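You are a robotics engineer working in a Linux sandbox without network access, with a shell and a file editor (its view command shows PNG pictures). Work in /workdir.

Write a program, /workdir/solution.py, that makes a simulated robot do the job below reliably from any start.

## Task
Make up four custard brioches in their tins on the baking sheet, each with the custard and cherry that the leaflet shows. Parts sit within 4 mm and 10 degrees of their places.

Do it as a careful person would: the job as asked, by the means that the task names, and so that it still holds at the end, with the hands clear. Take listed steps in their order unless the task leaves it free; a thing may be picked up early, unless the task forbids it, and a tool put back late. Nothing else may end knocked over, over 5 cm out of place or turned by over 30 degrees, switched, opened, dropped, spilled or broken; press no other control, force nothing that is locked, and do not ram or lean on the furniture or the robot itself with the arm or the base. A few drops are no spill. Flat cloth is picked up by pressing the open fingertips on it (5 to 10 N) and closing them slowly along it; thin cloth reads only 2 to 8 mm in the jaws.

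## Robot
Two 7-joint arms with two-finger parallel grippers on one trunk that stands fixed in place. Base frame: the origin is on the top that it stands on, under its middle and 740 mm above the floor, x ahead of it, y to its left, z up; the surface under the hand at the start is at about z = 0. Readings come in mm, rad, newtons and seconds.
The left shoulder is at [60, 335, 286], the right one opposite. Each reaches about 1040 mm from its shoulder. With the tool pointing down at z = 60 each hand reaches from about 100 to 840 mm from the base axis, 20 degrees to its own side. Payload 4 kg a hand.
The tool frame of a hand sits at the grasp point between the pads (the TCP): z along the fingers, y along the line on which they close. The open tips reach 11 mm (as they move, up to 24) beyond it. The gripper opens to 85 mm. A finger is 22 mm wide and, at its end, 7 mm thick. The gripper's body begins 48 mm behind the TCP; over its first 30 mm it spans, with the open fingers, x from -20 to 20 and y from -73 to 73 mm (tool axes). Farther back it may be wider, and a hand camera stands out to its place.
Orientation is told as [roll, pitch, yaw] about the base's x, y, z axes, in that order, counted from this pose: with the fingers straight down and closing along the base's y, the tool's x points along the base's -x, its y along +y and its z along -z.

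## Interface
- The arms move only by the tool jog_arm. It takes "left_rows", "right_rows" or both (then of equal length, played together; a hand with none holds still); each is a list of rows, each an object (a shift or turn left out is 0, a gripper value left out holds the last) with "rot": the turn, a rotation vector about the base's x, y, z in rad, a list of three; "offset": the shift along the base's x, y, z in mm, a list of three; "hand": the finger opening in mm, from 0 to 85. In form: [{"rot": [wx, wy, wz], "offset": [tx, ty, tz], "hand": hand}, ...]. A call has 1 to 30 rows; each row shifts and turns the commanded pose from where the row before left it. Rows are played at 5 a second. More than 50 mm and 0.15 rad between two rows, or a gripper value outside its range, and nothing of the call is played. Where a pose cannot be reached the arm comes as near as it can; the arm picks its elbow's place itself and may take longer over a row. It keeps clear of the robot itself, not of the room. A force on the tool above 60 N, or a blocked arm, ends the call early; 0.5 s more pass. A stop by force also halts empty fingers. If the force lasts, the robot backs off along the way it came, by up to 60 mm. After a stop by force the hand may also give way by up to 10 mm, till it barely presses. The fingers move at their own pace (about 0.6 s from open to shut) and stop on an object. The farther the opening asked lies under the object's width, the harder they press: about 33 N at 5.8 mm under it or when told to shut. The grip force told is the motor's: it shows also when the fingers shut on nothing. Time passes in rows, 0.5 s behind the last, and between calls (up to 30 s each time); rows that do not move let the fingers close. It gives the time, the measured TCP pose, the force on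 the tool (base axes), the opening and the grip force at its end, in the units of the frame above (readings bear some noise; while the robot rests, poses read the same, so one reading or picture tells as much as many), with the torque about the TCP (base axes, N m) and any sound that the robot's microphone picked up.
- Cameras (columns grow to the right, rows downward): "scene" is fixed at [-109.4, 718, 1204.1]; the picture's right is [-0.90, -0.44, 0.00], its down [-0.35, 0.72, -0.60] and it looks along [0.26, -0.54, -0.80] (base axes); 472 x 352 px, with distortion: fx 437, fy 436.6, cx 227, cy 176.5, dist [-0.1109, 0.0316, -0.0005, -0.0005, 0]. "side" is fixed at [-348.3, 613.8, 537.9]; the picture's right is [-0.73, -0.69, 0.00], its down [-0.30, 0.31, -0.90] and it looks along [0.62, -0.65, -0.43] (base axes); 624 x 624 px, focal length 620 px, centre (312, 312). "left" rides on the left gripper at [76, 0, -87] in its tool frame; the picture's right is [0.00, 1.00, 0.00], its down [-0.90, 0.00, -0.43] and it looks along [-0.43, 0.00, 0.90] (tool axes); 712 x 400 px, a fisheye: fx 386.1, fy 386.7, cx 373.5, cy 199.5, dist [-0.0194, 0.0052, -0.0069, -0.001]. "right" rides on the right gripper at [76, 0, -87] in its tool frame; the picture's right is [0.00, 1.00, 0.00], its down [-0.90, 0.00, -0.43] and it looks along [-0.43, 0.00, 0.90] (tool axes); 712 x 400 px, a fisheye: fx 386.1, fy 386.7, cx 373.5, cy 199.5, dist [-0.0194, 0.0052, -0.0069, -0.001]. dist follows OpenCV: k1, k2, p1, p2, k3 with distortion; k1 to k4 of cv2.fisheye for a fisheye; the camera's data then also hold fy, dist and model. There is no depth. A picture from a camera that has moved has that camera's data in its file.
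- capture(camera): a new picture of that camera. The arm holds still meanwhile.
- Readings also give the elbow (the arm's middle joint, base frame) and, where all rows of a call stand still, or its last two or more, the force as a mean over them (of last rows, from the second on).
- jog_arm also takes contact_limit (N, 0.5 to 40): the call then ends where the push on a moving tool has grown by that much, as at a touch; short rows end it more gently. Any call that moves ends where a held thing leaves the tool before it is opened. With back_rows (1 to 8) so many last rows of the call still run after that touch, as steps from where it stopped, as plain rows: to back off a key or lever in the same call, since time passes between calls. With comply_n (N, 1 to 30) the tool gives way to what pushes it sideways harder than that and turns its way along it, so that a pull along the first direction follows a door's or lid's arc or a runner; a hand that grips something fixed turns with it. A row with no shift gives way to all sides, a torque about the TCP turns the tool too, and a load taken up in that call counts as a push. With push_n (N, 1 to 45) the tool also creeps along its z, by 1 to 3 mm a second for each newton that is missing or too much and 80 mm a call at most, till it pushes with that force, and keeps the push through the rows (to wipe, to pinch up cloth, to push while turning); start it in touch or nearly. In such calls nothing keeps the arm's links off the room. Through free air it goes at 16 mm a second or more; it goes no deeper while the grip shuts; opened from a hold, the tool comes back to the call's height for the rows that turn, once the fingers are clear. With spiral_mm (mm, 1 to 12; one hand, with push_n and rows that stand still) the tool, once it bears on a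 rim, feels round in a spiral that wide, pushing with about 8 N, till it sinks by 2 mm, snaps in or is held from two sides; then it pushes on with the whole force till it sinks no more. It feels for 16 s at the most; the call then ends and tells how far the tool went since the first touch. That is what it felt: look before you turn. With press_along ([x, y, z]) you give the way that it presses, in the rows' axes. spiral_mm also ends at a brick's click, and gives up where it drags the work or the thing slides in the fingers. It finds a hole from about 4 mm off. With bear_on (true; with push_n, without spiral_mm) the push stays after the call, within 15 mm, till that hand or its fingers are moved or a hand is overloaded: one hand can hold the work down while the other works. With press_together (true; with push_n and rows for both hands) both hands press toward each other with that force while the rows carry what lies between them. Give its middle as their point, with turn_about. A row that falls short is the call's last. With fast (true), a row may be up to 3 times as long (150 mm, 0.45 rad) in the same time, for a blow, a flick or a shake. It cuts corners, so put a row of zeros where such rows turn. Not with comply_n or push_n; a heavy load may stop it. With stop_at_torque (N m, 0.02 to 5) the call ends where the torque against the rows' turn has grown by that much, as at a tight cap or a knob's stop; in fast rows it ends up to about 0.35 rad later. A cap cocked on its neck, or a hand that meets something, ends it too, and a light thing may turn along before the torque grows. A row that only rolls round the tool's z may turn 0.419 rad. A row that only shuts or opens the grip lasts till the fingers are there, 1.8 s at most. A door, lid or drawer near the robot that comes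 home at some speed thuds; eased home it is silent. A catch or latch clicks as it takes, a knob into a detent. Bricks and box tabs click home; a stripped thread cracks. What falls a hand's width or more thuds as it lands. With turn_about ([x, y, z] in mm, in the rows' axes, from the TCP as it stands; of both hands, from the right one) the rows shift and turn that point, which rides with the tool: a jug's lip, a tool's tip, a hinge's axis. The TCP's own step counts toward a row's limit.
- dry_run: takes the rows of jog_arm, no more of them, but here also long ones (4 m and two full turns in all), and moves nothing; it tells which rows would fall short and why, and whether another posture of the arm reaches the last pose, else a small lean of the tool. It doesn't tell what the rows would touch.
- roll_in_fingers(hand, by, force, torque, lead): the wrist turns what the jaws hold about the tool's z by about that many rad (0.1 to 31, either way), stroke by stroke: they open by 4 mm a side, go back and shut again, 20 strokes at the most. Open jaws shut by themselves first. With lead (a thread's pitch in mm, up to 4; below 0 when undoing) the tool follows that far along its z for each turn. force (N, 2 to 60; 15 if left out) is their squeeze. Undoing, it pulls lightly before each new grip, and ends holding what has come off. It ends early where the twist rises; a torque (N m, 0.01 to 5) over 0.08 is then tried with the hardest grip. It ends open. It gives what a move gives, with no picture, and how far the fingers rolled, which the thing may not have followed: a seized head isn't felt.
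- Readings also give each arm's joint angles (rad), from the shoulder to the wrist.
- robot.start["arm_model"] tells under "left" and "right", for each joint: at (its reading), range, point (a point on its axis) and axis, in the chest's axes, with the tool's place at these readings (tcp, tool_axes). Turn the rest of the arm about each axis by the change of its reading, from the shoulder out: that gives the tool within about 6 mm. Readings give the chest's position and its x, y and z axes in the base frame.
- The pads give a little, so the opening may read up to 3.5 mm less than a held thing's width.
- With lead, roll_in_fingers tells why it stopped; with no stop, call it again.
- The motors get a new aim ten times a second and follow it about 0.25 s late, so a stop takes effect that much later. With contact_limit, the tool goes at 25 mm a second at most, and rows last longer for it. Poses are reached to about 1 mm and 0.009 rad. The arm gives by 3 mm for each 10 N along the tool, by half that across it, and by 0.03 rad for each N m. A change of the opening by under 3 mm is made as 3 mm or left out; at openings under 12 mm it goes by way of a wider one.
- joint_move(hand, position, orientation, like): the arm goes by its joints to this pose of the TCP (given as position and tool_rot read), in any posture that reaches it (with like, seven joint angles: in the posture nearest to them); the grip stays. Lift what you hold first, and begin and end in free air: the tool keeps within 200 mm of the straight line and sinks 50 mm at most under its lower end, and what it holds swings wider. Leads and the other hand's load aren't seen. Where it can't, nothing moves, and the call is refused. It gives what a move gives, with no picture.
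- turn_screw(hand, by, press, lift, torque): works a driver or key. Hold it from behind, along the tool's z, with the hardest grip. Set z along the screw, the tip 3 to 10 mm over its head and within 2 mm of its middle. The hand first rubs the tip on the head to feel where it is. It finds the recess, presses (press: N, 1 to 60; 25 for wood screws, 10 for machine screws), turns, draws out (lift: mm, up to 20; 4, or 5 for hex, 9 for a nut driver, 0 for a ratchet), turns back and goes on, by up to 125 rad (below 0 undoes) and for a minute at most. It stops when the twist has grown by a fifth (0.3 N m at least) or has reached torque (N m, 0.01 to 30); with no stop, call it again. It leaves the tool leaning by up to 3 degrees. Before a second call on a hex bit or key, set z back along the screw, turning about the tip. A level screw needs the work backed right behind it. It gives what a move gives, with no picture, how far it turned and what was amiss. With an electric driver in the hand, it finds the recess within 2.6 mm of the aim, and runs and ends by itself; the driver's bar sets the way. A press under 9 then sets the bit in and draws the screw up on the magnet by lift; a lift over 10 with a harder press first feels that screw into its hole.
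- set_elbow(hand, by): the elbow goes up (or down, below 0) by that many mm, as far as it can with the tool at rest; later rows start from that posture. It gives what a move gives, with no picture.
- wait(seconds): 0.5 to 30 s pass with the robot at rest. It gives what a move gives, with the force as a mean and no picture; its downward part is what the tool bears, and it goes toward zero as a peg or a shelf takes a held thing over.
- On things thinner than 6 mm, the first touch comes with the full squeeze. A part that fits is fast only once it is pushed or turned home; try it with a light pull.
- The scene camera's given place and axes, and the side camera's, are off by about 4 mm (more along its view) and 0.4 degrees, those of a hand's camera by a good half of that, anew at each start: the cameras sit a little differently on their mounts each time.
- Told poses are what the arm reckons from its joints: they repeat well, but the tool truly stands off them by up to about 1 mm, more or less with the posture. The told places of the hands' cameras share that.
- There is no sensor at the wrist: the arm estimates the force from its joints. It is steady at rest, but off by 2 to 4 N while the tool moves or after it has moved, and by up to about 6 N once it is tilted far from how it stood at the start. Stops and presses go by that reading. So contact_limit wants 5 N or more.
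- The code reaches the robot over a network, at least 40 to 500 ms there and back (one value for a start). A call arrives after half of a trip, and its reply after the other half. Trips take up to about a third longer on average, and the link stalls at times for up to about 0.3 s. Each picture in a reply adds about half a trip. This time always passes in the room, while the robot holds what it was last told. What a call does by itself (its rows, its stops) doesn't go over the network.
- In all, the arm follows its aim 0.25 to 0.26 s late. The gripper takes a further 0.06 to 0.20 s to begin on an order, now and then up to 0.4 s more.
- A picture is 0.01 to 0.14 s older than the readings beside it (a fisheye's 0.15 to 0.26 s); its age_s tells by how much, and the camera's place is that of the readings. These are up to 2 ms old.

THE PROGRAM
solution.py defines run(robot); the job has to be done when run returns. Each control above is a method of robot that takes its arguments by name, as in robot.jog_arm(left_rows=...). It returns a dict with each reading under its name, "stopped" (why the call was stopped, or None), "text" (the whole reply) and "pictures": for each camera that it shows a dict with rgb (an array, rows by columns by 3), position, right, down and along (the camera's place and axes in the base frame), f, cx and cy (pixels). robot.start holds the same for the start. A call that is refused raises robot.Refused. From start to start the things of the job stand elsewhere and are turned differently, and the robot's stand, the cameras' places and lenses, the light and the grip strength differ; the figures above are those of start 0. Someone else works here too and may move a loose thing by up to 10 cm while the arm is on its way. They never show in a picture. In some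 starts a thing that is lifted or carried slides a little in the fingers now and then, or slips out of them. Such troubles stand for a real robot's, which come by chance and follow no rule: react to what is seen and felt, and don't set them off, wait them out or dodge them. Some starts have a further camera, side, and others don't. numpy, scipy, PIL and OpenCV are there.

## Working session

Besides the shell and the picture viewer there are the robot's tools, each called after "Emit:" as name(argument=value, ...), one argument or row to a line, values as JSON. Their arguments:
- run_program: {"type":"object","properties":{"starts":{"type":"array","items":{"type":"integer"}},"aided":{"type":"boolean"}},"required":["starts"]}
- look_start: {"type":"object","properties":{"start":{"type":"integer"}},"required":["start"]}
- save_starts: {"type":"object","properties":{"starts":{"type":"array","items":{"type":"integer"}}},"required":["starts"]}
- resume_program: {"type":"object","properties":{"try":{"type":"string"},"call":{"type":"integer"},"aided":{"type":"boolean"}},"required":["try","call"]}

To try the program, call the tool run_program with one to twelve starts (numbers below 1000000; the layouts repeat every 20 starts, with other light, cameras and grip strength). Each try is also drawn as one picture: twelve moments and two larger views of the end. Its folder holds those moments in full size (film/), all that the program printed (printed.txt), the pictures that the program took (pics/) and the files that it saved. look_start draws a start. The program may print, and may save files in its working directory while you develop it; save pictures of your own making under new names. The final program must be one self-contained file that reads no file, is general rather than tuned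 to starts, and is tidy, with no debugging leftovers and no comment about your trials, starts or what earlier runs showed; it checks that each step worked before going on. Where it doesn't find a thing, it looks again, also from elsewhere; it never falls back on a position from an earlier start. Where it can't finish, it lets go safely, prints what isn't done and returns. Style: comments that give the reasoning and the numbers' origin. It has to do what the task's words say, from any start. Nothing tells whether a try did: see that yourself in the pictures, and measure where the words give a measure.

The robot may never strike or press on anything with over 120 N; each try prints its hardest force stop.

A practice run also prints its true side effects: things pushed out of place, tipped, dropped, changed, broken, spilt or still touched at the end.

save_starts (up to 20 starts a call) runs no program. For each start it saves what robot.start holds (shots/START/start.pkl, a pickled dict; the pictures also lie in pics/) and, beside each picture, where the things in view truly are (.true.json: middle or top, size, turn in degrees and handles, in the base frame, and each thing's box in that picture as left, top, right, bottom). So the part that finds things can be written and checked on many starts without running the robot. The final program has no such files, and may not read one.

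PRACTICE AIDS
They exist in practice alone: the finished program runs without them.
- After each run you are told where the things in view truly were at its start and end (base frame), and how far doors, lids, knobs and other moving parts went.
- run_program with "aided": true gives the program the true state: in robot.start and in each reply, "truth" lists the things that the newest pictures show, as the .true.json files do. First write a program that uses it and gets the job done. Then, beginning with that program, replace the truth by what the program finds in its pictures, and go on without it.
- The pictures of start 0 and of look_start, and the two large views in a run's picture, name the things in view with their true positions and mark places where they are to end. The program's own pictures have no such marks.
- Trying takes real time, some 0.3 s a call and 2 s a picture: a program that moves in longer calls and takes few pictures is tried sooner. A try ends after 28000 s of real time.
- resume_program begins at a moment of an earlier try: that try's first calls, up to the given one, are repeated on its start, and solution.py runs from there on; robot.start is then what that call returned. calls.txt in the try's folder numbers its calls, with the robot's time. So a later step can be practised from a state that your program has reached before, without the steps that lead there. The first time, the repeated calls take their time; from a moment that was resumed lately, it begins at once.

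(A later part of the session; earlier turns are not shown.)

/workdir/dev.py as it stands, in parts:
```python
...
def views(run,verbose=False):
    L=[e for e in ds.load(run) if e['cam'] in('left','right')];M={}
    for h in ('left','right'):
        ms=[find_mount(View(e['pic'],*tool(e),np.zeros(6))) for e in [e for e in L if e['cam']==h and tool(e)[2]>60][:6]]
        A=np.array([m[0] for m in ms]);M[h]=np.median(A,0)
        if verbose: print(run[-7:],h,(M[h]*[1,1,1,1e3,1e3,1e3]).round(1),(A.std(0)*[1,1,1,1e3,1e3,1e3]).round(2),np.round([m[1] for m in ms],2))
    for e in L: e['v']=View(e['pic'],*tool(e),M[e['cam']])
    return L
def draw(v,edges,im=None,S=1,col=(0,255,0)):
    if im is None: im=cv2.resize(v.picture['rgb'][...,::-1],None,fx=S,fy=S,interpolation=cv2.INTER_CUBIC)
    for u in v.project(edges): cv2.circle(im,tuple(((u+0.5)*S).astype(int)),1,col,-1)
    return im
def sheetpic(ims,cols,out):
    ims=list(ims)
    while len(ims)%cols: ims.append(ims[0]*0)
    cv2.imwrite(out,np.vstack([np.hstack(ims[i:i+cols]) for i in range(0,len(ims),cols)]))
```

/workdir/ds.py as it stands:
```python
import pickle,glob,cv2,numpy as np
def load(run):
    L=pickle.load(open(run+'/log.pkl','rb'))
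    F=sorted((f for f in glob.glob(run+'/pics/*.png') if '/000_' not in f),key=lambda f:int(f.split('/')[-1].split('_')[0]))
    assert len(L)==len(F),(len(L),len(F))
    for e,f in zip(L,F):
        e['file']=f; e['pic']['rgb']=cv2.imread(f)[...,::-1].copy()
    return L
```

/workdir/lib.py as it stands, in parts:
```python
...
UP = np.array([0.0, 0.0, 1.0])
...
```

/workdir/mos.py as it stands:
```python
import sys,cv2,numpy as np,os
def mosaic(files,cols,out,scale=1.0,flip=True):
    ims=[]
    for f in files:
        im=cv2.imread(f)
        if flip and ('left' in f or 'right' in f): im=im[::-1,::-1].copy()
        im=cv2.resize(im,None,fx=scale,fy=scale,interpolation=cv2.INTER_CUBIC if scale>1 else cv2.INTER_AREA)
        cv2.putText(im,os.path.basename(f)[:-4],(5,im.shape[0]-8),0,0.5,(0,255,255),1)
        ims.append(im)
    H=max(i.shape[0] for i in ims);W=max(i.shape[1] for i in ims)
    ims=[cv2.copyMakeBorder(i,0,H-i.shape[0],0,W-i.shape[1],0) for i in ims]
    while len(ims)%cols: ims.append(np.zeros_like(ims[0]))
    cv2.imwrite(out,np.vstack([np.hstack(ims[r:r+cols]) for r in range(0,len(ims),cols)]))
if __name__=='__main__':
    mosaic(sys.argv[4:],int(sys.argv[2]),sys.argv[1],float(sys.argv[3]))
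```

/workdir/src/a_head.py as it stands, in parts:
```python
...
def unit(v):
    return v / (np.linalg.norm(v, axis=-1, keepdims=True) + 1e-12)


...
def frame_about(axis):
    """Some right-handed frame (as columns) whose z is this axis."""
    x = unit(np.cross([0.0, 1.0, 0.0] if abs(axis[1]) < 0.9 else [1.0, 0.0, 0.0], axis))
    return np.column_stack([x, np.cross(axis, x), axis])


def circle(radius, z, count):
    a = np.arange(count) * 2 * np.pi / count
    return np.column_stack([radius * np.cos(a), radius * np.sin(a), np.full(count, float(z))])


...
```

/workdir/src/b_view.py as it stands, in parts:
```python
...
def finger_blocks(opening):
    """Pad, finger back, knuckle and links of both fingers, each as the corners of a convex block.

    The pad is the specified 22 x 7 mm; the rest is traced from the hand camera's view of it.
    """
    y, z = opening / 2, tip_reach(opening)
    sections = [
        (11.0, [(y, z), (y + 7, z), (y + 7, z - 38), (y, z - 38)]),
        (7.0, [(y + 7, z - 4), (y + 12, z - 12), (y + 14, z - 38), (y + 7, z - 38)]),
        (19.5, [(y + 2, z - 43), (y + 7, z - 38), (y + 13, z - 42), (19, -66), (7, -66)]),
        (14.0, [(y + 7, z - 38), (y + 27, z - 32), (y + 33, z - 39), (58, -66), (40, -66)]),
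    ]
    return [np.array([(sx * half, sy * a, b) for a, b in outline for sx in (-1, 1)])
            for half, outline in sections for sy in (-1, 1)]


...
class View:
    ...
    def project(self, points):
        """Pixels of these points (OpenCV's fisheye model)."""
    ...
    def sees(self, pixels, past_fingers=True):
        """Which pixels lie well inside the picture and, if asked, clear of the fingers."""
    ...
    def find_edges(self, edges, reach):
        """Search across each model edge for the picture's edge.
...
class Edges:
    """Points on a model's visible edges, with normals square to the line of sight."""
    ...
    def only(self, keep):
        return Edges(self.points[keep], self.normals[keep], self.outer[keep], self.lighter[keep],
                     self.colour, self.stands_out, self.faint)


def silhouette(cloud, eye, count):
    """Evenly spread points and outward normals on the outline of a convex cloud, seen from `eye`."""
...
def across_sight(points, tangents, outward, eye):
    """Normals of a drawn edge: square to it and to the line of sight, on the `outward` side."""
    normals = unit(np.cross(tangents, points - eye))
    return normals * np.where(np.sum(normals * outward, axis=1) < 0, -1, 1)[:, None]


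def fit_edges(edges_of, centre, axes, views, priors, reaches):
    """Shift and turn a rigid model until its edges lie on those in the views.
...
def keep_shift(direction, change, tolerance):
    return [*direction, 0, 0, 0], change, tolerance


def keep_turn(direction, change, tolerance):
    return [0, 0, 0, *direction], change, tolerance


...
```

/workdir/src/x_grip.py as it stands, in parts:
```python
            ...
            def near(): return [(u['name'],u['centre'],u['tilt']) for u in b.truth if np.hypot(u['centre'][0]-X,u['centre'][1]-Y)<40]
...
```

View /workdir/start0/pics/000_scene.png

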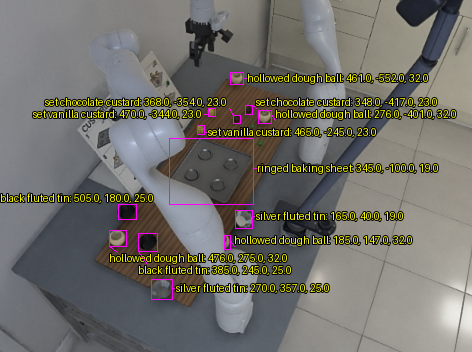

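```bash
cd /workdir && python3 - <<'E'
import ds
L=ds.load('runs/006_start21')
for i,e in enumerate(L): print(i,e['cam'],e['tag'],e['file'].split('/')[-1],e['pose'].round(2))
print(L[3]['truth'][1])
print(L[3]['pic'].keys())
print(L[3]['r'].keys())
E
python3 mos.py m0.png 2 1 runs/006_start21/pics/00[5-9]*.png runs/006_start21/pics/01[0-2]*; grep -v " 0 \[12" tab.txt | grep -v sheet | cut -c1-120
```

```text
0 left survey 002_left.png [2.57e+02 3.00e+01 3.50e+02 0.00e+00 2.00e-01]
1 right survey 003_right.png [ 2.57e+02 -6.50e+02  3.50e+02  0.00e+00  2.00e-01]
2 left survey 005_left.png [2.57e+02 2.00e+02 3.50e+02 0.00e+00 2.00e-01]
3 right survey 006_right.png [ 2.57e+02 -4.80e+02  3.50e+02  0.00e+00  2.00e-01]
4 left survey 009_left.png [2.57e+02 3.70e+02 3.50e+02 0.00e+00 2.00e-01]
5 right survey 010_right.png [ 2.57e+02 -3.10e+02  3.50e+02  0.00e+00  2.00e-01]
6 left survey 012_left.png [2.57e+02 5.40e+02 3.50e+02 0.00e+00 2.00e-01]
7 right survey 013_right.png [ 2.57e+02 -1.40e+02  3.50e+02  0.00e+00  2.00e-01]
8 left survey2 015_left.png [4.2e+02 5.4e+02 2.3e+02 0.0e+00 2.0e-01]
9 right survey2 016_right.png [ 4.2e+02 -1.4e+02  2.3e+02  0.0e+00  2.0e-01]
10 left survey2 019_left.png [4.2e+02 3.7e+02 2.3e+02 0.0e+00 2.0e-01]
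11 right survey2 020_right.png [ 4.2e+02 -3.1e+02  2.3e+02  0.0e+00  2.0e-01]
12 left survey2 022_left.png [4.2e+02 2.0e+02 2.3e+02 0.0e+00 2.0e-01]
13 right survey2 023_right.png [ 4.2e+02 -4.8e+02  2.3e+02  0.0e+00  2.0e-01]
14 left survey2 025_left.png [4.198e+02 7.210e+01 2.305e+02 0.000e+00 2.000e-01]
15 right survey2 026_right.png [ 4.197e+02 -5.970e+02  2.304e+02  0.000e+00  2.000e-01]
16 left sheet 030_left.png [332.4  37.7 191.7   0.    0. ]
17 left look hollowed dough ball [474.0, 155.0, 32.0] 051_left.png [468.3  155.   116.57   0.     0.  ]
18 left look silver fluted tin [176.0, 214.0, 25.0] 054_left.png [1.8722e+02 2.1400e+02 1.0902e+02 0.0000e+00 2.0000e-01]
19 left look black fluted tin [522.0, 236.0, 20.0] 058_left.png [516.3  236.   104.57   0.     0.  ]
20 left look black fluted tin [522.0, 236.0, 20.0] 061_left.png [520.48 230.51 104.57   1.3    0.  ]
21 left look black fluted tin [522.0, 236.0, 20.0] 065_left.png [518.46 240.46 104.57  -0.9    0.  ]
22 left look silver fluted tin [419.0, 353.0, 25.0] 068_left.png [413.3  353.   109.57   0.     0.  ]
23 right sheet 072_right.png [331. -94. 170.   0.   0.]
24 right look green candied cherry [223.0, -272.0, 21.0] 076_right.png [ 2.3422e+02 -2.7200e+02  1.0502e+02  0.0000e+00  2.0000e-01]
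25 right look red candied cherry [283.0, -273.0, 21.0] 079_right.png [ 277.3  -273.    105.57    0.      0.  ]
26 right look set chocolate custard [361.0, -341.0, 23.0] 082_right.png [ 355.3  -341.    107.57    0.      0.  ]
27 right look set chocolate custard [287.0, -584.0, 13.0] 090_right.png [ 2.9822e+02 -5.8400e+02  9.7020e+01  0.0000e+00  2.0000e-01]
28 right look set chocolate custard [287.0, -584.0, 13.0] 105_right.png [ 2.7886e+02 -5.5467e+02  9.2110e+01 -1.3000e+00 -3.0000e-01]
29 right look set chocolate custard [287.0, -584.0, 13.0] 112_right.png [ 2.9397e+02 -5.7521e+02  9.7020e+01  9.0000e-01  2.0000e-01]
{'name': 'silver fluted tin', 'centre': [176.0, 214.0, 25.0], 'size': [58.0, 58.0, 25.0], 'yaw': 11.0, 'tilt': 0, 'foot_top_z': [12.0, 37.0]}
dict_keys(['position', 'right', 'down', 'along', 'f', 'cx', 'cy', 'fy', 'dist', 'model', 'age_s', 'rgb'])
dict_keys(['stopped', 'time_s', 'left_position', 'left_tool_rot', 'left_wrist_force', 'left_wrist_torque', 'left_grip_width', 'left_grip_force', 'left_joint angles', 'left_elbow', 'right_position', 'right_tool_rot', 'right_wrist_force', 'right_wrist_torque', 'right_grip_width', 'right_grip_force', 'right_joint angles', 'right_elbow', "left joints allow a turn about the tool's z of", "right joints allow a turn about the tool's z of", 'chest position', 'chest axes'])
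== start 0 ['scene', 'right', 'left', 'side'] [443.2, 122.1, 326.3] [458.5, -292.4, 325.4] [0.0, -0.0, 285.7] 16
    silver fluted tin [165.0, 40.0, 19.0] [58.0, 58.0, 25.0] -173.0 26 [-7.0, 44.0]
== start 1 ['scene', 'right', 'left', 'side'] [445.0, 114.6, 282.5] [498.1, -380.5, 250.5] [-0.1, -0.1, 285.7] 16
    black fluted tin [522.0, 236.0, 20.0] [58.0, 58.0, 25.0] -38.0 65 [-17.0, 58.0]
    set chocolate custard [287.0, -584.0, 13.0] [26.0, 26.0, 22.0] -175.0 90 [-3.0, 29.0]
== start 2 ['scene', 'right', 'left', 'side'] [539.7, 64.0, 345.5] [441.3, -401.2, 251.3] [0.1, -0.1, 285.6] 16
    hollowed dough ball [366.0, 386.0, 22.0] [49.0, 49.0, 40.0] 118.0 62 [-14.0, 58.0]
    silver fluted tin [167.0, -39.0, 19.0] [58.0, 58.0, 25.0] 109.0 28 [-10.0, 48.0]
== start 3 ['scene', 'right', 'left', 'side'] [388.8, 245.2, 296.0] [443.4, -121.2, 315.5] [-0.1, -0.0, 285.7] 16
    silver fluted tin [167.0, 114.0, 19.0] [58.0, 58.0, 25.0] -17.0 29 [-9.0, 47.0]
== start 4 ['scene', 'right', 'left', 'side'] [439.5, 132.9, 310.5] [404.0, -221.6, 286.6] [0.1, 0.0, 285.9] 16
    set chocolate custard [288.0, -562.0, 13.0] [26.0, 26.0, 22.0] -167.0 90 [-1.0, 27.0]
    silver fluted tin [484.0, 199.0, 20.0] [58.0, 58.0, 25.0] 85.0 33 [-9.0, 48.0]
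== start 5 ['scene', 'right', 'left', 'side'] [363.7, 96.3, 354.3] [472.6, -269.1, 307.7] [0.0, 0.0, 285.7] 16
    set vanilla custard [241.0, -498.0, 11.0] [26.0, 26.0, 22.0] 176.0 0 [0.0, 22.0]
== start 6 ['scene', 'right', 'left', 'side'] [543.6, 4.1, 281.6] [482.5, -520.9, 290.4] [-0.1, 0.2, 285.9] 16
    black fluted tin [402.0, 280.0, 20.0] [58.0, 58.0, 25.0] -9.0 65 [-17.0, 58.0]
    set chocolate custard [163.0, -326.0, 13.0] [26.0, 26.0, 22.0] -90.0 90 [-3.0, 29.0]
== start 7 ['scene', 'right', 'left', 'side'] [459.3, -22.1, 358.9] [391.7, -558.7, 299.7] [-0.2, -0.0, 285.7] 16
    black fluted tin [168.0, -164.0, 19.0] [58.0, 58.0, 25.0] -18.0 32 [-10.0, 49.0]
    set chocolate custard [165.0, -431.0, 11.0] [26.0, 26.0, 22.0] -12.0 0 [0.0, 22.0]
== start 8 ['scene', 'right', 'left', 'side'] [541.8, -27.6, 283.9] [411.8, -473.0, 285.3] [-0.0, -0.1, 285.8] 16
    black fluted tin [154.0, -19.0, 21.0] [58.0, 58.0, 25.0] -37.0 64 [-16.0, 58.0]
    hollowed dough ball [339.0, -636.0, 22.0] [49.0, 49.0, 40.0] -176.0 62 [-14.0, 57.0]
== start 9 ['scene', 'right', 'left', 'side'] [432.5, 157.5, 329.4] [490.2, -234.8, 259.7] [-0.2, -0.2, 285.8] 16
    black fluted tin [163.0, 102.0, 18.0] [58.0, 58.0, 25.0] -166.0 24 [-7.0, 44.0]
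    set chocolate custard [410.0, -523.0, 11.0] [26.0, 26.0, 22.0] -6.0 0 [0.0, 22.0]
    silver fluted tin [281.0, 424.0, 19.0] [58.0, 58.0, 25.0] -97.0 27 [-7.0, 44.0]
== start 10 ['scene', 'right', 'left', 'side'] [460.0, -2.8, 359.7] [464.9, -607.2, 250.2] [0.0, 0.0, 285.7] 16
== start 11 ['scene', 'right', 'left', 'side'] [542.3, -36.7, 326.7] [382.1, -520.9, 313.9] [0.0, 0.0, 285.9] 16
    black fluted tin [164.0, 4.0, 18.0] [58.0, 58.0, 25.0] 93.0 24 [-5.0, 42.0]
    hollowed dough ball [158.0, -344.0, 22.0] [49.0, 49.0, 40.0] 117.0 61 [-18.0, 62.0]
    silver fluted tin [159.0, -150.0, 20.0] [58.0, 58.0, 25.0] 71.0 65 [-22.0, 63.0]
    silver fluted tin [364.0, 324.0, 19.0] [58.0, 58.0, 25.0] 90.0 27 [-6.0, 43.0]
== start 12 ['scene', 'right', 'left', 'side'] [436.3, 144.9, 298.5] [457.0, -294.1, 355.3] [-0.1, 0.1, 285.8] 16
    set vanilla custard [369.0, -545.0, 11.0] [26.0, 26.0, 22.0] -3.0 0 [0.0, 22.0]
== start 13 ['scene', 'right', 'left', 'side'] [539.6, 65.4, 334.9] [406.3, -361.6, 336.6] [0.0, -0.0, 285.9] 16
    hollowed dough ball [150.0, -289.0, 22.0] [49.0, 49.0, 40.0] -146.0 62 [-14.0, 57.0]
    hollowed dough ball [406.0, -591.0, 22.0] [49.0, 49.0, 40.0] -58.0 64 [-14.0, 57.0]
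    hollowed dough ball [447.0, 391.0, 22.0] [49.0, 49.0, 40.0] 4.0 62 [-14.0, 57.0]
    set chocolate custard [165.0, -367.0, 13.0] [26.0, 26.0, 22.0] 96.0 90 [-3.0, 29.0]
== start 14 ['scene', 'right', 'left', 'side'] [380.3, 259.2, 355.4] [364.2, -95.0, 343.4] [0.1, 0.1, 285.8] 16
    hollowed dough ball [158.0, -227.0, 22.0] [49.0, 49.0, 40.0] 36.0 62 [-14.0, 57.0]
    set chocolate custard [149.0, 24.0, 13.0] [26.0, 26.0, 22.0] -90.0 90 [-3.0, 29.0]
== start 15 ['scene', 'right', 'left', 'side'] [486.6, 242.1, 326.5] [360.3, -107.6, 352.8] [-0.1, 0.0, 285.7] 16
    hollowed dough ball [259.0, -486.0, 22.0] [49.0, 49.0, 40.0] 55.0 63 [-14.0, 57.0]
    hollowed dough ball [528.0, 311.0, 21.0] [49.0, 49.0, 40.0] -99.0 65 [-15.0, 56.0]
    silver fluted tin [392.0, 478.0, 19.0] [58.0, 58.0, 25.0] 118.0 26 [-9.0, 47.0]
== start 16 ['scene', 'right', 'left', 'side'] [432.3, 155.7, 300.7] [453.8, -299.4, 330.0] [0.0, -0.1, 285.8] 16
    hollowed dough ball [511.0, 329.0, 21.0] [49.0, 49.0, 40.0] -149.0 65 [-15.0, 56.0]
    set chocolate custard [384.0, -501.0, 11.0] [26.0, 26.0, 22.0] -66.0 180 [0.0, 22.0]
== start 17 ['scene', 'right', 'left', 'side'] [460.0, -13.3, 359.2] [506.7, -550.8, 285.9] [-0.1, 0.0, 285.9] 16
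    black fluted tin [515.0, 193.0, 20.0] [58.0, 58.0, 25.0] 149.0 65 [-17.0, 58.0]
== start 18 ['scene', 'right', 'left', 'side'] [457.5, 293.1, 346.4] [443.2, -124.2, 299.5] [-0.1, -0.1, 285.9] 16
    set chocolate custard [116.0, -198.0, 11.0] [26.0, 26.0, 22.0] -176.0 0 [0.0, 22.0]
    set chocolate custard [351.0, -441.0, 13.0] [26.0, 26.0, 22.0] -3.0 90 [-3.0, 29.0]
    set vanilla custard [116.0, -15.0, 11.0] [26.0, 26.0, 22.0] 29.0 0 [0.0, 22.0]
    silver fluted tin [480.0, 369.0, 21.0] [58.0, 58.0, 25.0] -89.0 64 [-17.0, 58.0]
== start 19 ['scene', 'right', 'left', 'side'] [445.9, 112.2, 285.1] [447.6, -308.4, 285.0] [-0.1, -0.1, 285.8] 16
    black fluted tin [519.0, 231.0, 20.0] [58.0, 58.0, 25.0] 34.0 65 [-17.0, 58.0]Traceback (most recent call last):
  File "/workdir/mos.py", line 15, in <module>
    mosaic(sys.argv[4:],int(sys.argv[2]),sys.argv[1],float(sys.argv[3]))
    ~~~~~~^^^^^^^^^^^^^^^^^^^^^^^^^^^^^^^^^^^^^^^^^^^^^^^^^^^^^^^^^^^^^^
  File "/workdir/mos.py", line 6, in mosaic
    if flip and ('left' in f or 'right' in f): im=im[::-1,::-1].copy()
                                                  ~~^^^^^^^^^^^
TypeError: 'NoneType' object is not subscriptable
```

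```bash
cd /workdir && python3 mos.py m0.png 2 1 runs/006_start21/pics/{015,019,022,016,020,023}*.png; python3 mos.py m1.png 2 1 runs/006_start21/pics/{051,054,058,061,082,090}*.png
```

```text
(no output)
```

View /workdir/m0.png

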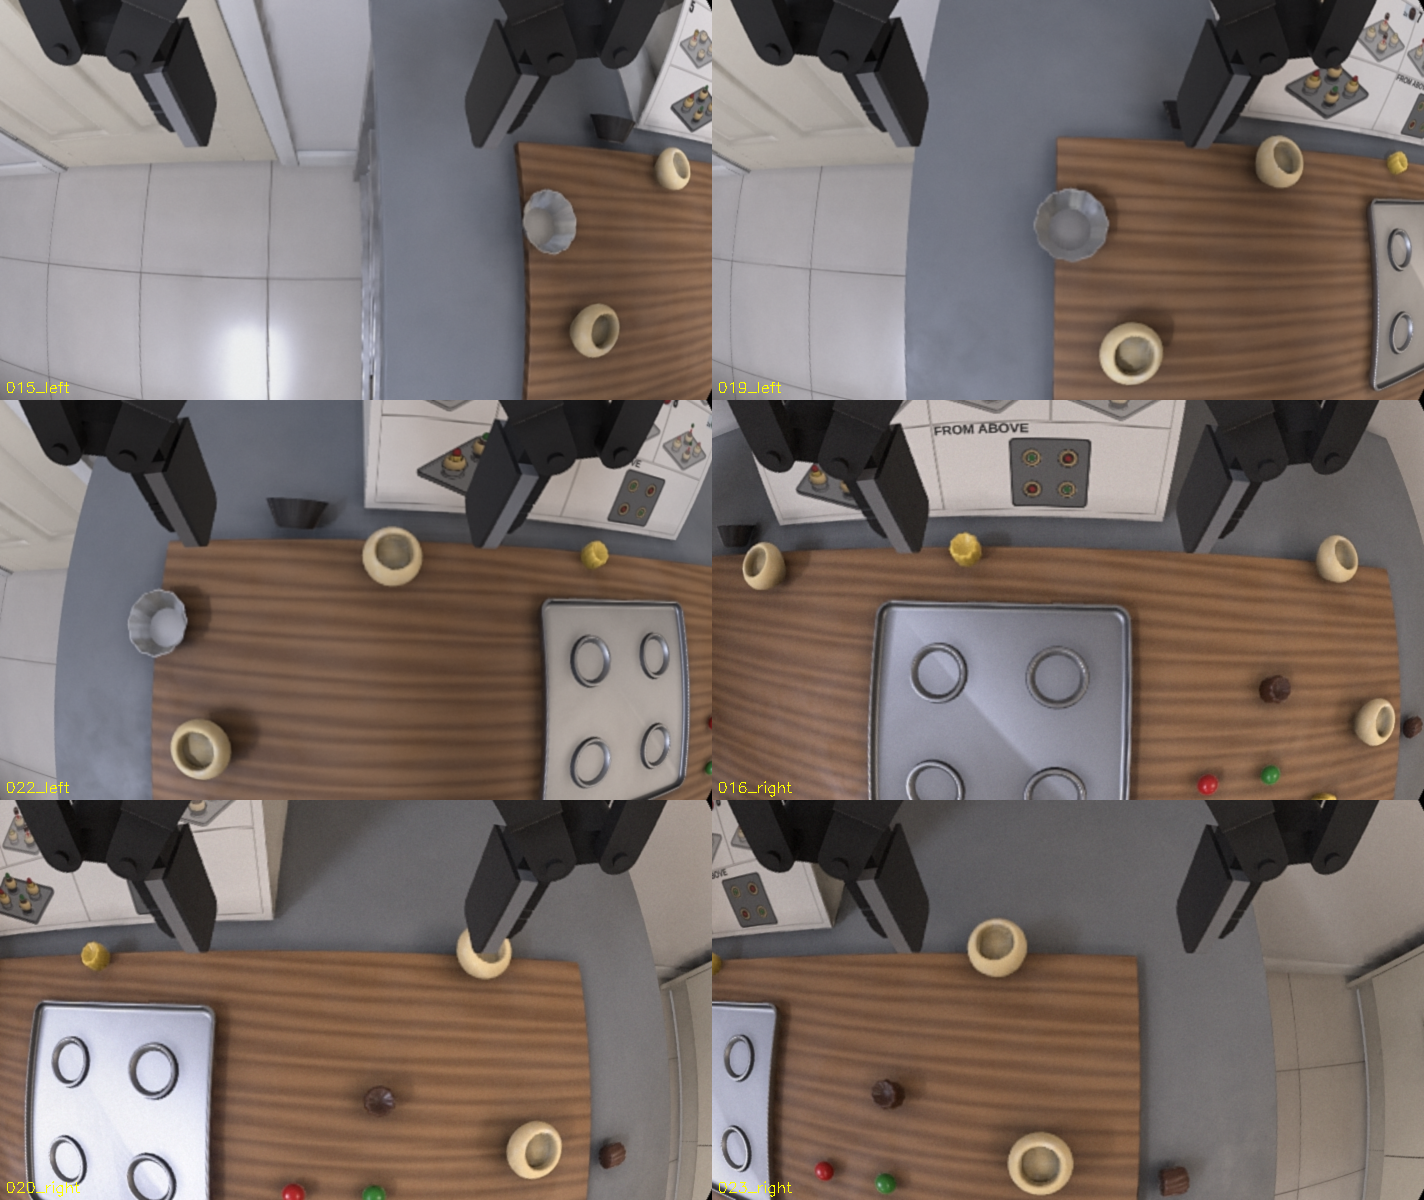

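View /workdir/m1.png

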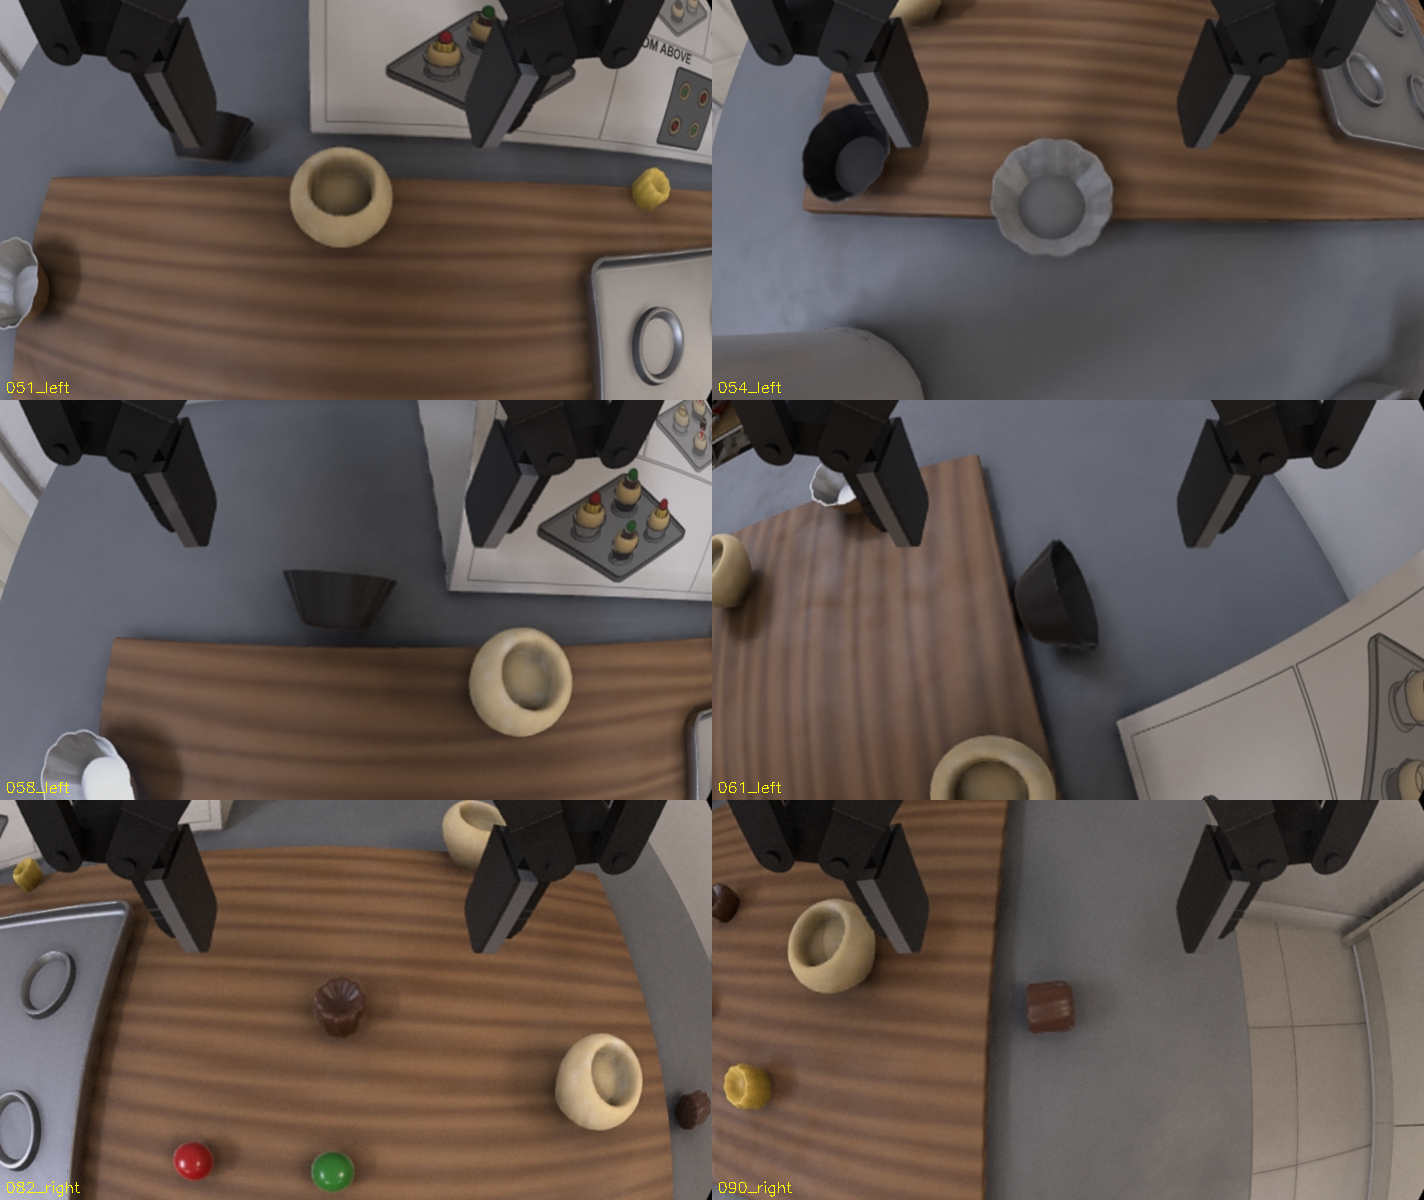

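```bash
cd /workdir && python3 - <<'E'
import re
s=open('src/b_view.py').read()
s=s.replace("(19.5, [(y + 2, z - 43), (y + 7, z - 38), (y + 13, z - 42), (19, -66), (7, -66)]),","(19.5, [(y + 2, z - 43), (y + 7, z - 38), (y + 13, z - 42), (22, -66), (5, -66)]),")
s=s.replace("(14.0, [(y + 7, z - 38), (y + 27, z - 32), (y + 33, z - 39), (58, -66), (40, -66)]),","(14.0, [(y + 7, z - 38), (y + 27, z - 42), (y + 32, z - 49), (56, -70), (38, -70)]),")
open('src/b_view.py','w').write(s)
E
cat > src/c_parts.py <<'E'


# ------------------------------------------------------------------------------------------- parts

@dataclass
class Kind:
    """A sort of part, as a solid of revolution about its middle."""
    name: str
    outline: list  # (radius, height) from the foot to the top
    lip: tuple  # (radius, height) of the edge of its hollow
    girth: float  # the height at which flat jaws meet it
    squeeze: float  # the opening to ask for when gripping it
    rests: tuple  # the tilts at which it can lie on a flat top, in degrees
    seated: float  # its middle's height over the board in the finished brioche

    def __post_init__(self):
        self.radii, self.heights = np.array(self.outline, float).T
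        self.radius, self.half = self.radii.max(), self.heights[-1]
        self.cloud = np.vstack([circle(r, z, 32) for r, z in self.outline])

    def depth(self, axis):
        """How far its lowest point lies under its middle when its axis points this way."""
        return np.max(self.radii * np.hypot(axis[0], axis[1]) - self.heights * axis[2])


TIN = Kind("tin", [(16.5, -12.5), (28.3, 12.5)], (27.8, 12.5), 12.0, 53.0, (0, 65, 180), 17.0)
DOUGH = Kind("dough ball", [(12, -20), (17.5, -12), (21.5, -3), (24.3, 6), (24, 11), (21.5, 17), (18, 20)],
             (15.5, 19.0), 7.0, 43.5, (0, 63, 180), 27.0)
CUSTARD = Kind("custard", [(12, -11), (12.8, -9.5), (12.8, 6), (11.2, 11)], (9.0, 11.0), 2.0, 22.5,
               (0, 90, 180), 46.0)
CHERRY = Kind("cherry", [(9.5 * np.sin(a), -8.5 * np.cos(a)) for a in np.linspace(0.2, np.pi - 0.2, 9)],
              (0.0, 8.5), 0.0, 16.5, (0,), 60.0)


@dataclass(eq=False)
class Part:
    kind: Kind
    colour: str
    centre: np.ndarray
    axis: np.ndarray  # toward its hollow
    score: float = 0.0  # how well the pictures bear it out, 0 to 1

    def __str__(self):
        return self.kind.name if self.kind is DOUGH else f"{self.colour} {self.kind.name}"

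    @property
    def tilt(self):
        return np.arccos(np.clip(self.axis[2], -1, 1))

    def moved(self, centre, axis):
        return Part(self.kind, self.colour, np.array(centre, float), np.array(axis, float), self.score)

    def gap(self, points):
        """About how far these points are from it; below zero inside it or its hollow."""
        q = points - self.centre
        z = q @ self.axis
        out = np.sqrt(np.maximum(np.sum(q * q, axis=-1) - z * z, 0)) - np.interp(z, self.kind.heights, self.kind.radii)
        past = abs(z) - self.kind.half
        return np.where((out > 0) & (past > 0), np.hypot(out, past), np.maximum(out, past))

    def through_lip(self, points, eye):
        """Which lines of sight pass through the opening of its hollow."""
        radius, height = self.kind.lip
        middle, sight = self.centre + height * self.axis, eye - points
        share = (middle - points) @ self.axis / np.maximum(sight @ self.axis, 1e-6)
        return np.linalg.norm(points + share[:, None] * sight - middle, axis=1) < radius - 1

    def hides(self, points, eye):
        sight = unit(eye - points)
        nearest = np.sum((self.centre - points) * sight, axis=1)
        along = np.maximum(nearest[:, None] + np.linspace(-1, 1, 15) * self.kind.radius, 1.5)
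        blocked = self.gap(points[:, None] + along[..., None] * sight[:, None]).min(axis=1) < 1.0
        return blocked & ~((self.gap(points) < 1.0) & self.through_lip(points, eye))

    def edges(self, view):
        """Its silhouette, the lip of its hollow and, in a tin, the edge of the floor."""
        kind, eye, axes = self.kind, view.eye, frame_about(self.axis)
        size = kind.radius * view.picture["f"] / np.linalg.norm(self.centre - eye)
        count = int(np.clip(2 * size, 20, 60))  # a point every three pixels
        points, normals = silhouette(self.centre + kind.cloud @ axes.T, eye, count)
        groups = [(points, normals, True, 0)]
        facing = unit(eye - self.centre - kind.lip[1] * self.axis) @ self.axis
        rings = {"tin": [(*kind.lip, 0), (kind.radii[0], 1 - kind.half, 0)], "dough ball": [(*kind.lip, 1)]}
        for radius, height, lighter in rings.get(kind.name, []) if facing > 0.25 else []:
            outward = circle(1.0, 0.0, 2 * count // 3) @ axes.T
            ring = self.centre + radius * outward + height * self.axis
            across = across_sight(ring, np.cross(self.axis, outward), outward, eye)
            inside = np.min(points[None] * normals - ring[:, None] * normals, axis=1, initial=9, where=False).sum(1)
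            inside = np.min(np.sum((points[None] - ring[:, None]) * normals, axis=2), axis=1) > 2.0
            keep = inside & (self.through_lip(ring, eye) if height < 0 else True)
            groups.append((ring[keep], across[keep], False, lighter))
        points, normals = (np.vstack([g[k] for g in groups]) for k in (0, 1))
        outer, lighter = (np.concatenate([np.full(len(g[0]), g[k]) for g in groups]) for k in (2, 3))
        metal = self.colour == "silver"
        return Edges(points, normals, outer, lighter, "" if metal else self.colour, faint=0.06 if metal else 0.1)
E
sed -i '/initial=9/d' src/c_parts.py
cat > tt.py <<'E'
# helpers for tests against truth
from dev import *
import os
RUNS=['runs/006_start%d'%k for k in (21,26,28,31,33,36)]
def kind_of(n):
    if 'tin' in n: return TIN,n.split()[0]
    if 'dough' in n: return DOUGH,'dough'
    if 'custard' in n: return CUSTARD,n.split()[1]
    if 'cherry' in n: return CHERRY,n.split()[0]
    return None,None
def truths(T):
    out=[]
    for t in T:
        k,c=kind_of(t['name'])
        if k: 
            p=Part(k,c,np.array(t['centre'],float),UP.copy()); p.t=t
            if t['tilt']==0: p.centre[2]=t['foot_top_z'][0]+k.half
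            out.append(p)
    return out
E
cat > t2.py <<'E'
from tt import *
import collections
rng=np.random.default_rng(0)
E=collections.defaultdict(list);ims=collections.defaultdict(list)
for run in RUNS:
    for e in views(run):
        v=e['v'];P=truths(e['truth'])
        for p in P:
            if p.t['tilt']: continue
            d=np.linalg.norm(p.centre-v.eye)
            if d>330: continue
            u=v.project(p.centre+p.kind.cloud)
            if v.sees(u).mean()<0.98: continue
            def eo(c,A,view):
                q=p.moved(c,A[:,2]);ed=q.edges(view);keep=view.sees(view.project(ed.points))
                for o in P:
                    if o is not p and np.linalg.norm(o.centre-c)<120: keep&=~o.hides(ed.points,view.eye)
                return ed.only(keep)
            def pr(c,A):
                w=np.cross(A[:,2],UP)
                return [keep_shift(UP,p.centre[2]-c[2],0.05)]+[keep_turn(k,w@k,0.001) for k in np.eye(3)]
            c,A,seen,found=fit_edges(eo,p.centre+[*rng.normal(0,2,2),0],np.eye(3),[v],pr,(6,4,2,1.5,1.5))
            s=p.centre-v.eye;h=unit(s*[1,1,0]);ang=np.degrees(np.arccos(-s[2]/d));err=c-p.centre
            E[str(p)].append([d,ang,err@h,err@np.cross(UP,h),found[0],*(err@v.tool_axes)])
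            if d<230:
                ed=eo(c,A,v);S=4;im=draw(v,ed.points,S=S);u=(v.project(c)*S).astype(int);R=int(p.kind.radius*386/d*S*1.35)
                im=cv2.copyMakeBorder(im,R,R,R,R,0)[u[1]:u[1]+2*R,u[0]:u[0]+2*R]
                ims[str(p)].append(cv2.resize(im,(240,240),interpolation=cv2.INTER_AREA)[::-1,::-1])
for k,a in E.items():
    a=np.array(a)
    for lo,hi in((0,20),(20,35),(35,70)):
        b=a[(a[:,1]>=lo)&(a[:,1]<hi)]
        if len(b): print('%-18s ang %2d n %2d  radial %.2f+-%.2f  side %.2f+-%.2f found %.2f min %.2f toolxy %.2f %.2f'%(k,lo,len(b),b[:,2].mean(),b[:,2].std(),b[:,3].mean(),b[:,3].std(),b[:,4].mean(),b[:,4].min(),b[:,5].mean(),b[:,6].mean()))
out=[]
for k in sorted(ims):
    if 'cherry' in k and 'green' in k: continue
    x=ims[k][::max(1,len(ims[k])//6)][:6];out+=x+[x[0]*0]*(6-len(x))
sheetpic(out,6,'m0.png')
E
time python3 t2.py
```

```text
silver tin         ang  0 n 14  radial -0.10+-0.57  side -0.00+-0.76 found 0.60 min 0.55 toolxy -0.02 -0.11
silver tin         ang 20 n  8  radial 0.33+-0.35  side 0.02+-0.49 found 0.56 min 0.49 toolxy -0.18 -0.17
silver tin         ang 35 n  5  radial -0.32+-1.15  side -0.04+-0.64 found 0.65 min 0.61 toolxy 0.03 0.59
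dough ball         ang  0 n 10  radial -0.31+-0.60  side -0.42+-0.48 found 0.87 min 0.81 toolxy 0.27 0.38
dough ball         ang 20 n 17  radial -0.27+-0.90  side 0.30+-0.69 found 0.84 min 0.76 toolxy 0.34 0.63
dough ball         ang 35 n 14  radial -0.72+-0.47  side -0.01+-0.49 found 0.78 min 0.70 toolxy 0.29 0.47
chocolate custard  ang  0 n  9  radial 1.04+-1.31  side 0.04+-0.95 found 0.43 min 0.24 toolxy 0.37 0.19
chocolate custard  ang 20 n  6  radial -0.30+-0.49  side 0.20+-0.50 found 0.39 min 0.28 toolxy 0.48 0.27
chocolate custard  ang 35 n  9  radial -0.68+-0.75  side 0.02+-0.72 found 0.46 min 0.34 toolxy 0.32 -0.04
vanilla custard    ang  0 n  6  radial 0.15+-0.54  side -0.12+-0.50 found 0.81 min 0.73 toolxy -0.00 -0.08
vanilla custard    ang 20 n  7  radial 0.12+-0.22  side -0.16+-0.51 found 0.85 min 0.82 toolxy -0.27 -0.06
vanilla custard    ang 35 n 13  radial 0.24+-0.83  side -0.04+-0.43 found 0.88 min 0.85 toolxy -0.18 -0.28
red cherry         ang  0 n  4  radial 0.15+-0.31  side 0.03+-0.66 found 0.92 min 0.90 toolxy 0.35 -0.16
red cherry         ang 20 n 31  radial 0.17+-0.38  side -0.13+-0.43 found 0.93 min 0.90 toolxy 0.07 -0.10
red cherry         ang 35 n 13  radial -0.21+-0.68  side 0.09+-0.55 found 0.92 min 0.91 toolxy -0.16 0.28
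green cherry       ang  0 n 11  radial -0.03+-0.28  side -0.11+-0.42 found 0.93 min 0.91 toolxy 0.02 -0.12
green cherry       ang 20 n  6  radial 0.14+-0.22  side 0.12+-0.53 found 0.96 min 0.95 toolxy -0.28 0.21
green cherry       ang 35 n  3  radial -0.60+-0.48  side 0.41+-0.17 found 0.94 min 0.93 toolxy -0.48 0.51
black tin          ang  0 n  3  radial -0.62+-0.32  side 0.42+-0.59 found 0.67 min 0.60 toolxy 0.60 0.22
black tin          ang 20 n  7  radial -0.05+-0.33  side -0.28+-0.69 found 0.64 min 0.60 toolxy -0.14 -0.34
black tin          ang 35 n  5  radial 0.15+-1.23  side 0.13+-0.15 found 0.53 min 0.50 toolxy -0.20 0.40
real	0m16.210s
user	0m15.542s
sys	0m0.798s
```

View /workdir/m0.png

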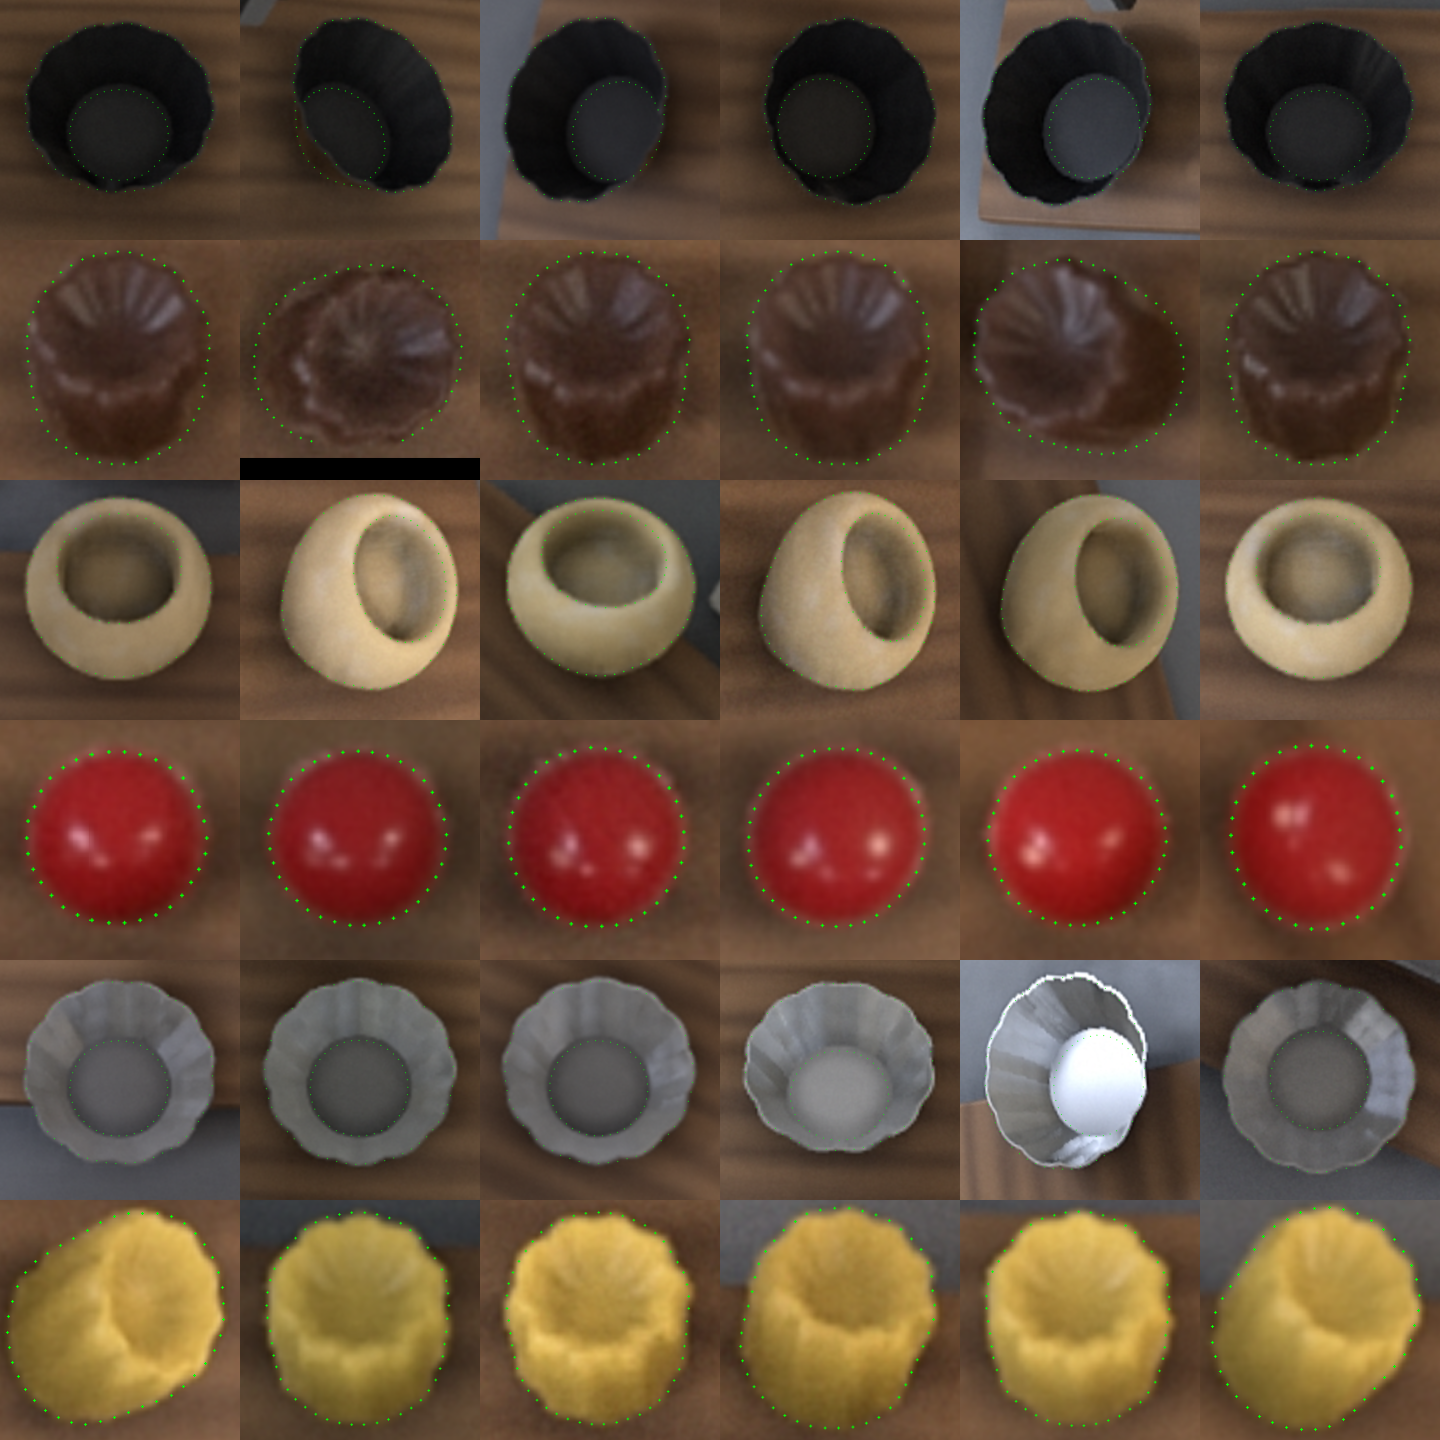

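```bash
cd /workdir && cat > t3.py <<'E'
from tt import *
import collections
R=collections.defaultdict(list)
for run in RUNS:
    for e in views(run):
        v=e['v'];P=truths(e['truth'])
        for p in P:
            if p.t['tilt']: continue
            d=np.linalg.norm(p.centre-v.eye)
            if d>260: continue
            u=v.project(p.centre+p.kind.cloud)
            if v.sees(u).mean()<0.98: continue
            def eo(c,A,view):
                q=p.moved(c,A[:,2]);ed=q.edges(view);return ed.only(view.sees(view.project(ed.points)))
            def pr(c,A):
                w=np.cross(A[:,2],UP)
                return [keep_shift(UP,p.centre[2]-c[2],0.05)]+[keep_turn(k,w@k,0.001) for k in np.eye(3)]
            c,A,seen,found=fit_edges(eo,p.centre,np.eye(3),[v],pr,(3,2,1.5,1.5))
            ed=eo(c,A,v);o,s,g=v.find_edges(ed,1.5)
            q=ed.points-c;near=(unit(q*[1,1,0])@unit((v.eye-c)*[1,1,0]))
            for i in range(len(o)):
                if s[i]>0.3: R[str(p),bool(ed.outer[i]),int(np.round(q[i,2]/3)*3),int(np.round(near[i]))].append(o[i])
for k in sorted(R):
    if len(R[k])>15 and 'green' not in k[0]: print(k,len(R[k]),'%.2f +- %.2f'%(np.median(R[k]),np.std(R[k])))
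E
python3 t3.py
```

```text
('black tin', False, -12, -1) 62 0.14 +- 1.21
('black tin', False, -12, 0) 97 1.00 +- 0.70
('black tin', False, -12, 1) 56 0.29 +- 0.57
('black tin', False, 12, 1) 25 0.68 +- 0.51
('black tin', True, 12, -1) 195 0.02 +- 0.33
('black tin', True, 12, 0) 173 -0.12 +- 0.40
('black tin', True, 12, 1) 136 -0.14 +- 0.44
('chocolate custard', True, -9, 0) 20 -1.00 +- 0.64
('chocolate custard', True, -9, 1) 21 -0.69 +- 0.73
('chocolate custard', True, 6, 0) 59 -0.16 +- 0.40
('chocolate custard', True, 12, -1) 106 -0.13 +- 0.37
('dough ball', False, 18, -1) 225 -0.30 +- 0.59
('dough ball', False, 18, 0) 239 -0.14 +- 0.33
('dough ball', False, 18, 1) 240 -0.17 +- 0.14
('dough ball', True, -21, 1) 30 0.57 +- 0.52
('dough ball', True, -12, 1) 83 0.07 +- 0.23
('dough ball', True, -3, 1) 78 0.44 +- 0.16
('dough ball', True, 6, 0) 114 0.12 +- 0.13
('dough ball', True, 6, 1) 111 0.16 +- 0.14
('dough ball', True, 9, 0) 32 0.07 +- 0.11
('dough ball', True, 12, -1) 46 0.08 +- 0.16
('dough ball', True, 12, 0) 166 0.06 +- 0.12
('dough ball', True, 15, 0) 20 0.20 +- 0.10
('dough ball', True, 18, -1) 227 0.11 +- 0.21
('dough ball', True, 18, 0) 42 0.02 +- 0.15
('dough ball', True, 21, -1) 33 0.41 +- 0.12
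('red cherry', True, -6, 1) 20 0.03 +- 0.15
('red cherry', True, -3, 0) 27 -0.08 +- 0.12
('red cherry', True, -3, 1) 352 -0.13 +- 0.11
('red cherry', True, 0, 0) 329 -0.29 +- 0.13
('red cherry', True, 0, 1) 43 -0.21 +- 0.10
('red cherry', True, 3, -1) 349 -0.17 +- 0.13
('red cherry', True, 3, 0) 98 -0.24 +- 0.12
('red cherry', True, 6, -1) 35 -0.01 +- 0.13
('silver tin', False, -12, -1) 128 1.15 +- 1.20
('silver tin', False, -12, 0) 146 1.09 +- 0.74
('silver tin', False, -12, 1) 100 0.59 +- 0.27
('silver tin', True, -12, 1) 26 -0.08 +- 0.53
('silver tin', True, 12, -1) 274 0.45 +- 0.46
('silver tin', True, 12, 0) 261 0.27 +- 0.50
('silver tin', True, 12, 1) 256 0.18 +- 0.48
('vanilla custard', True, -12, 1) 68 -0.19 +- 0.10
('vanilla custard', True, -9, 0) 83 -0.29 +- 0.31
('vanilla custard', True, -9, 1) 118 -0.26 +- 0.23
('vanilla custard', True, -6, 0) 22 -0.06 +- 0.24
('vanilla custard', True, -3, 0) 24 0.01 +- 0.18
('vanilla custard', True, 0, 0) 27 0.05 +- 0.24
('vanilla custard', True, 3, 0) 28 0.05 +- 0.25
('vanilla custard', True, 6, 0) 103 -0.09 +- 0.31
('vanilla custard', True, 9, 0) 20 -0.07 +- 0.24
('vanilla custard', True, 12, -1) 165 -0.41 +- 0.24
('vanilla custard', True, 12, 0) 22 -0.12 +- 0.30
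```

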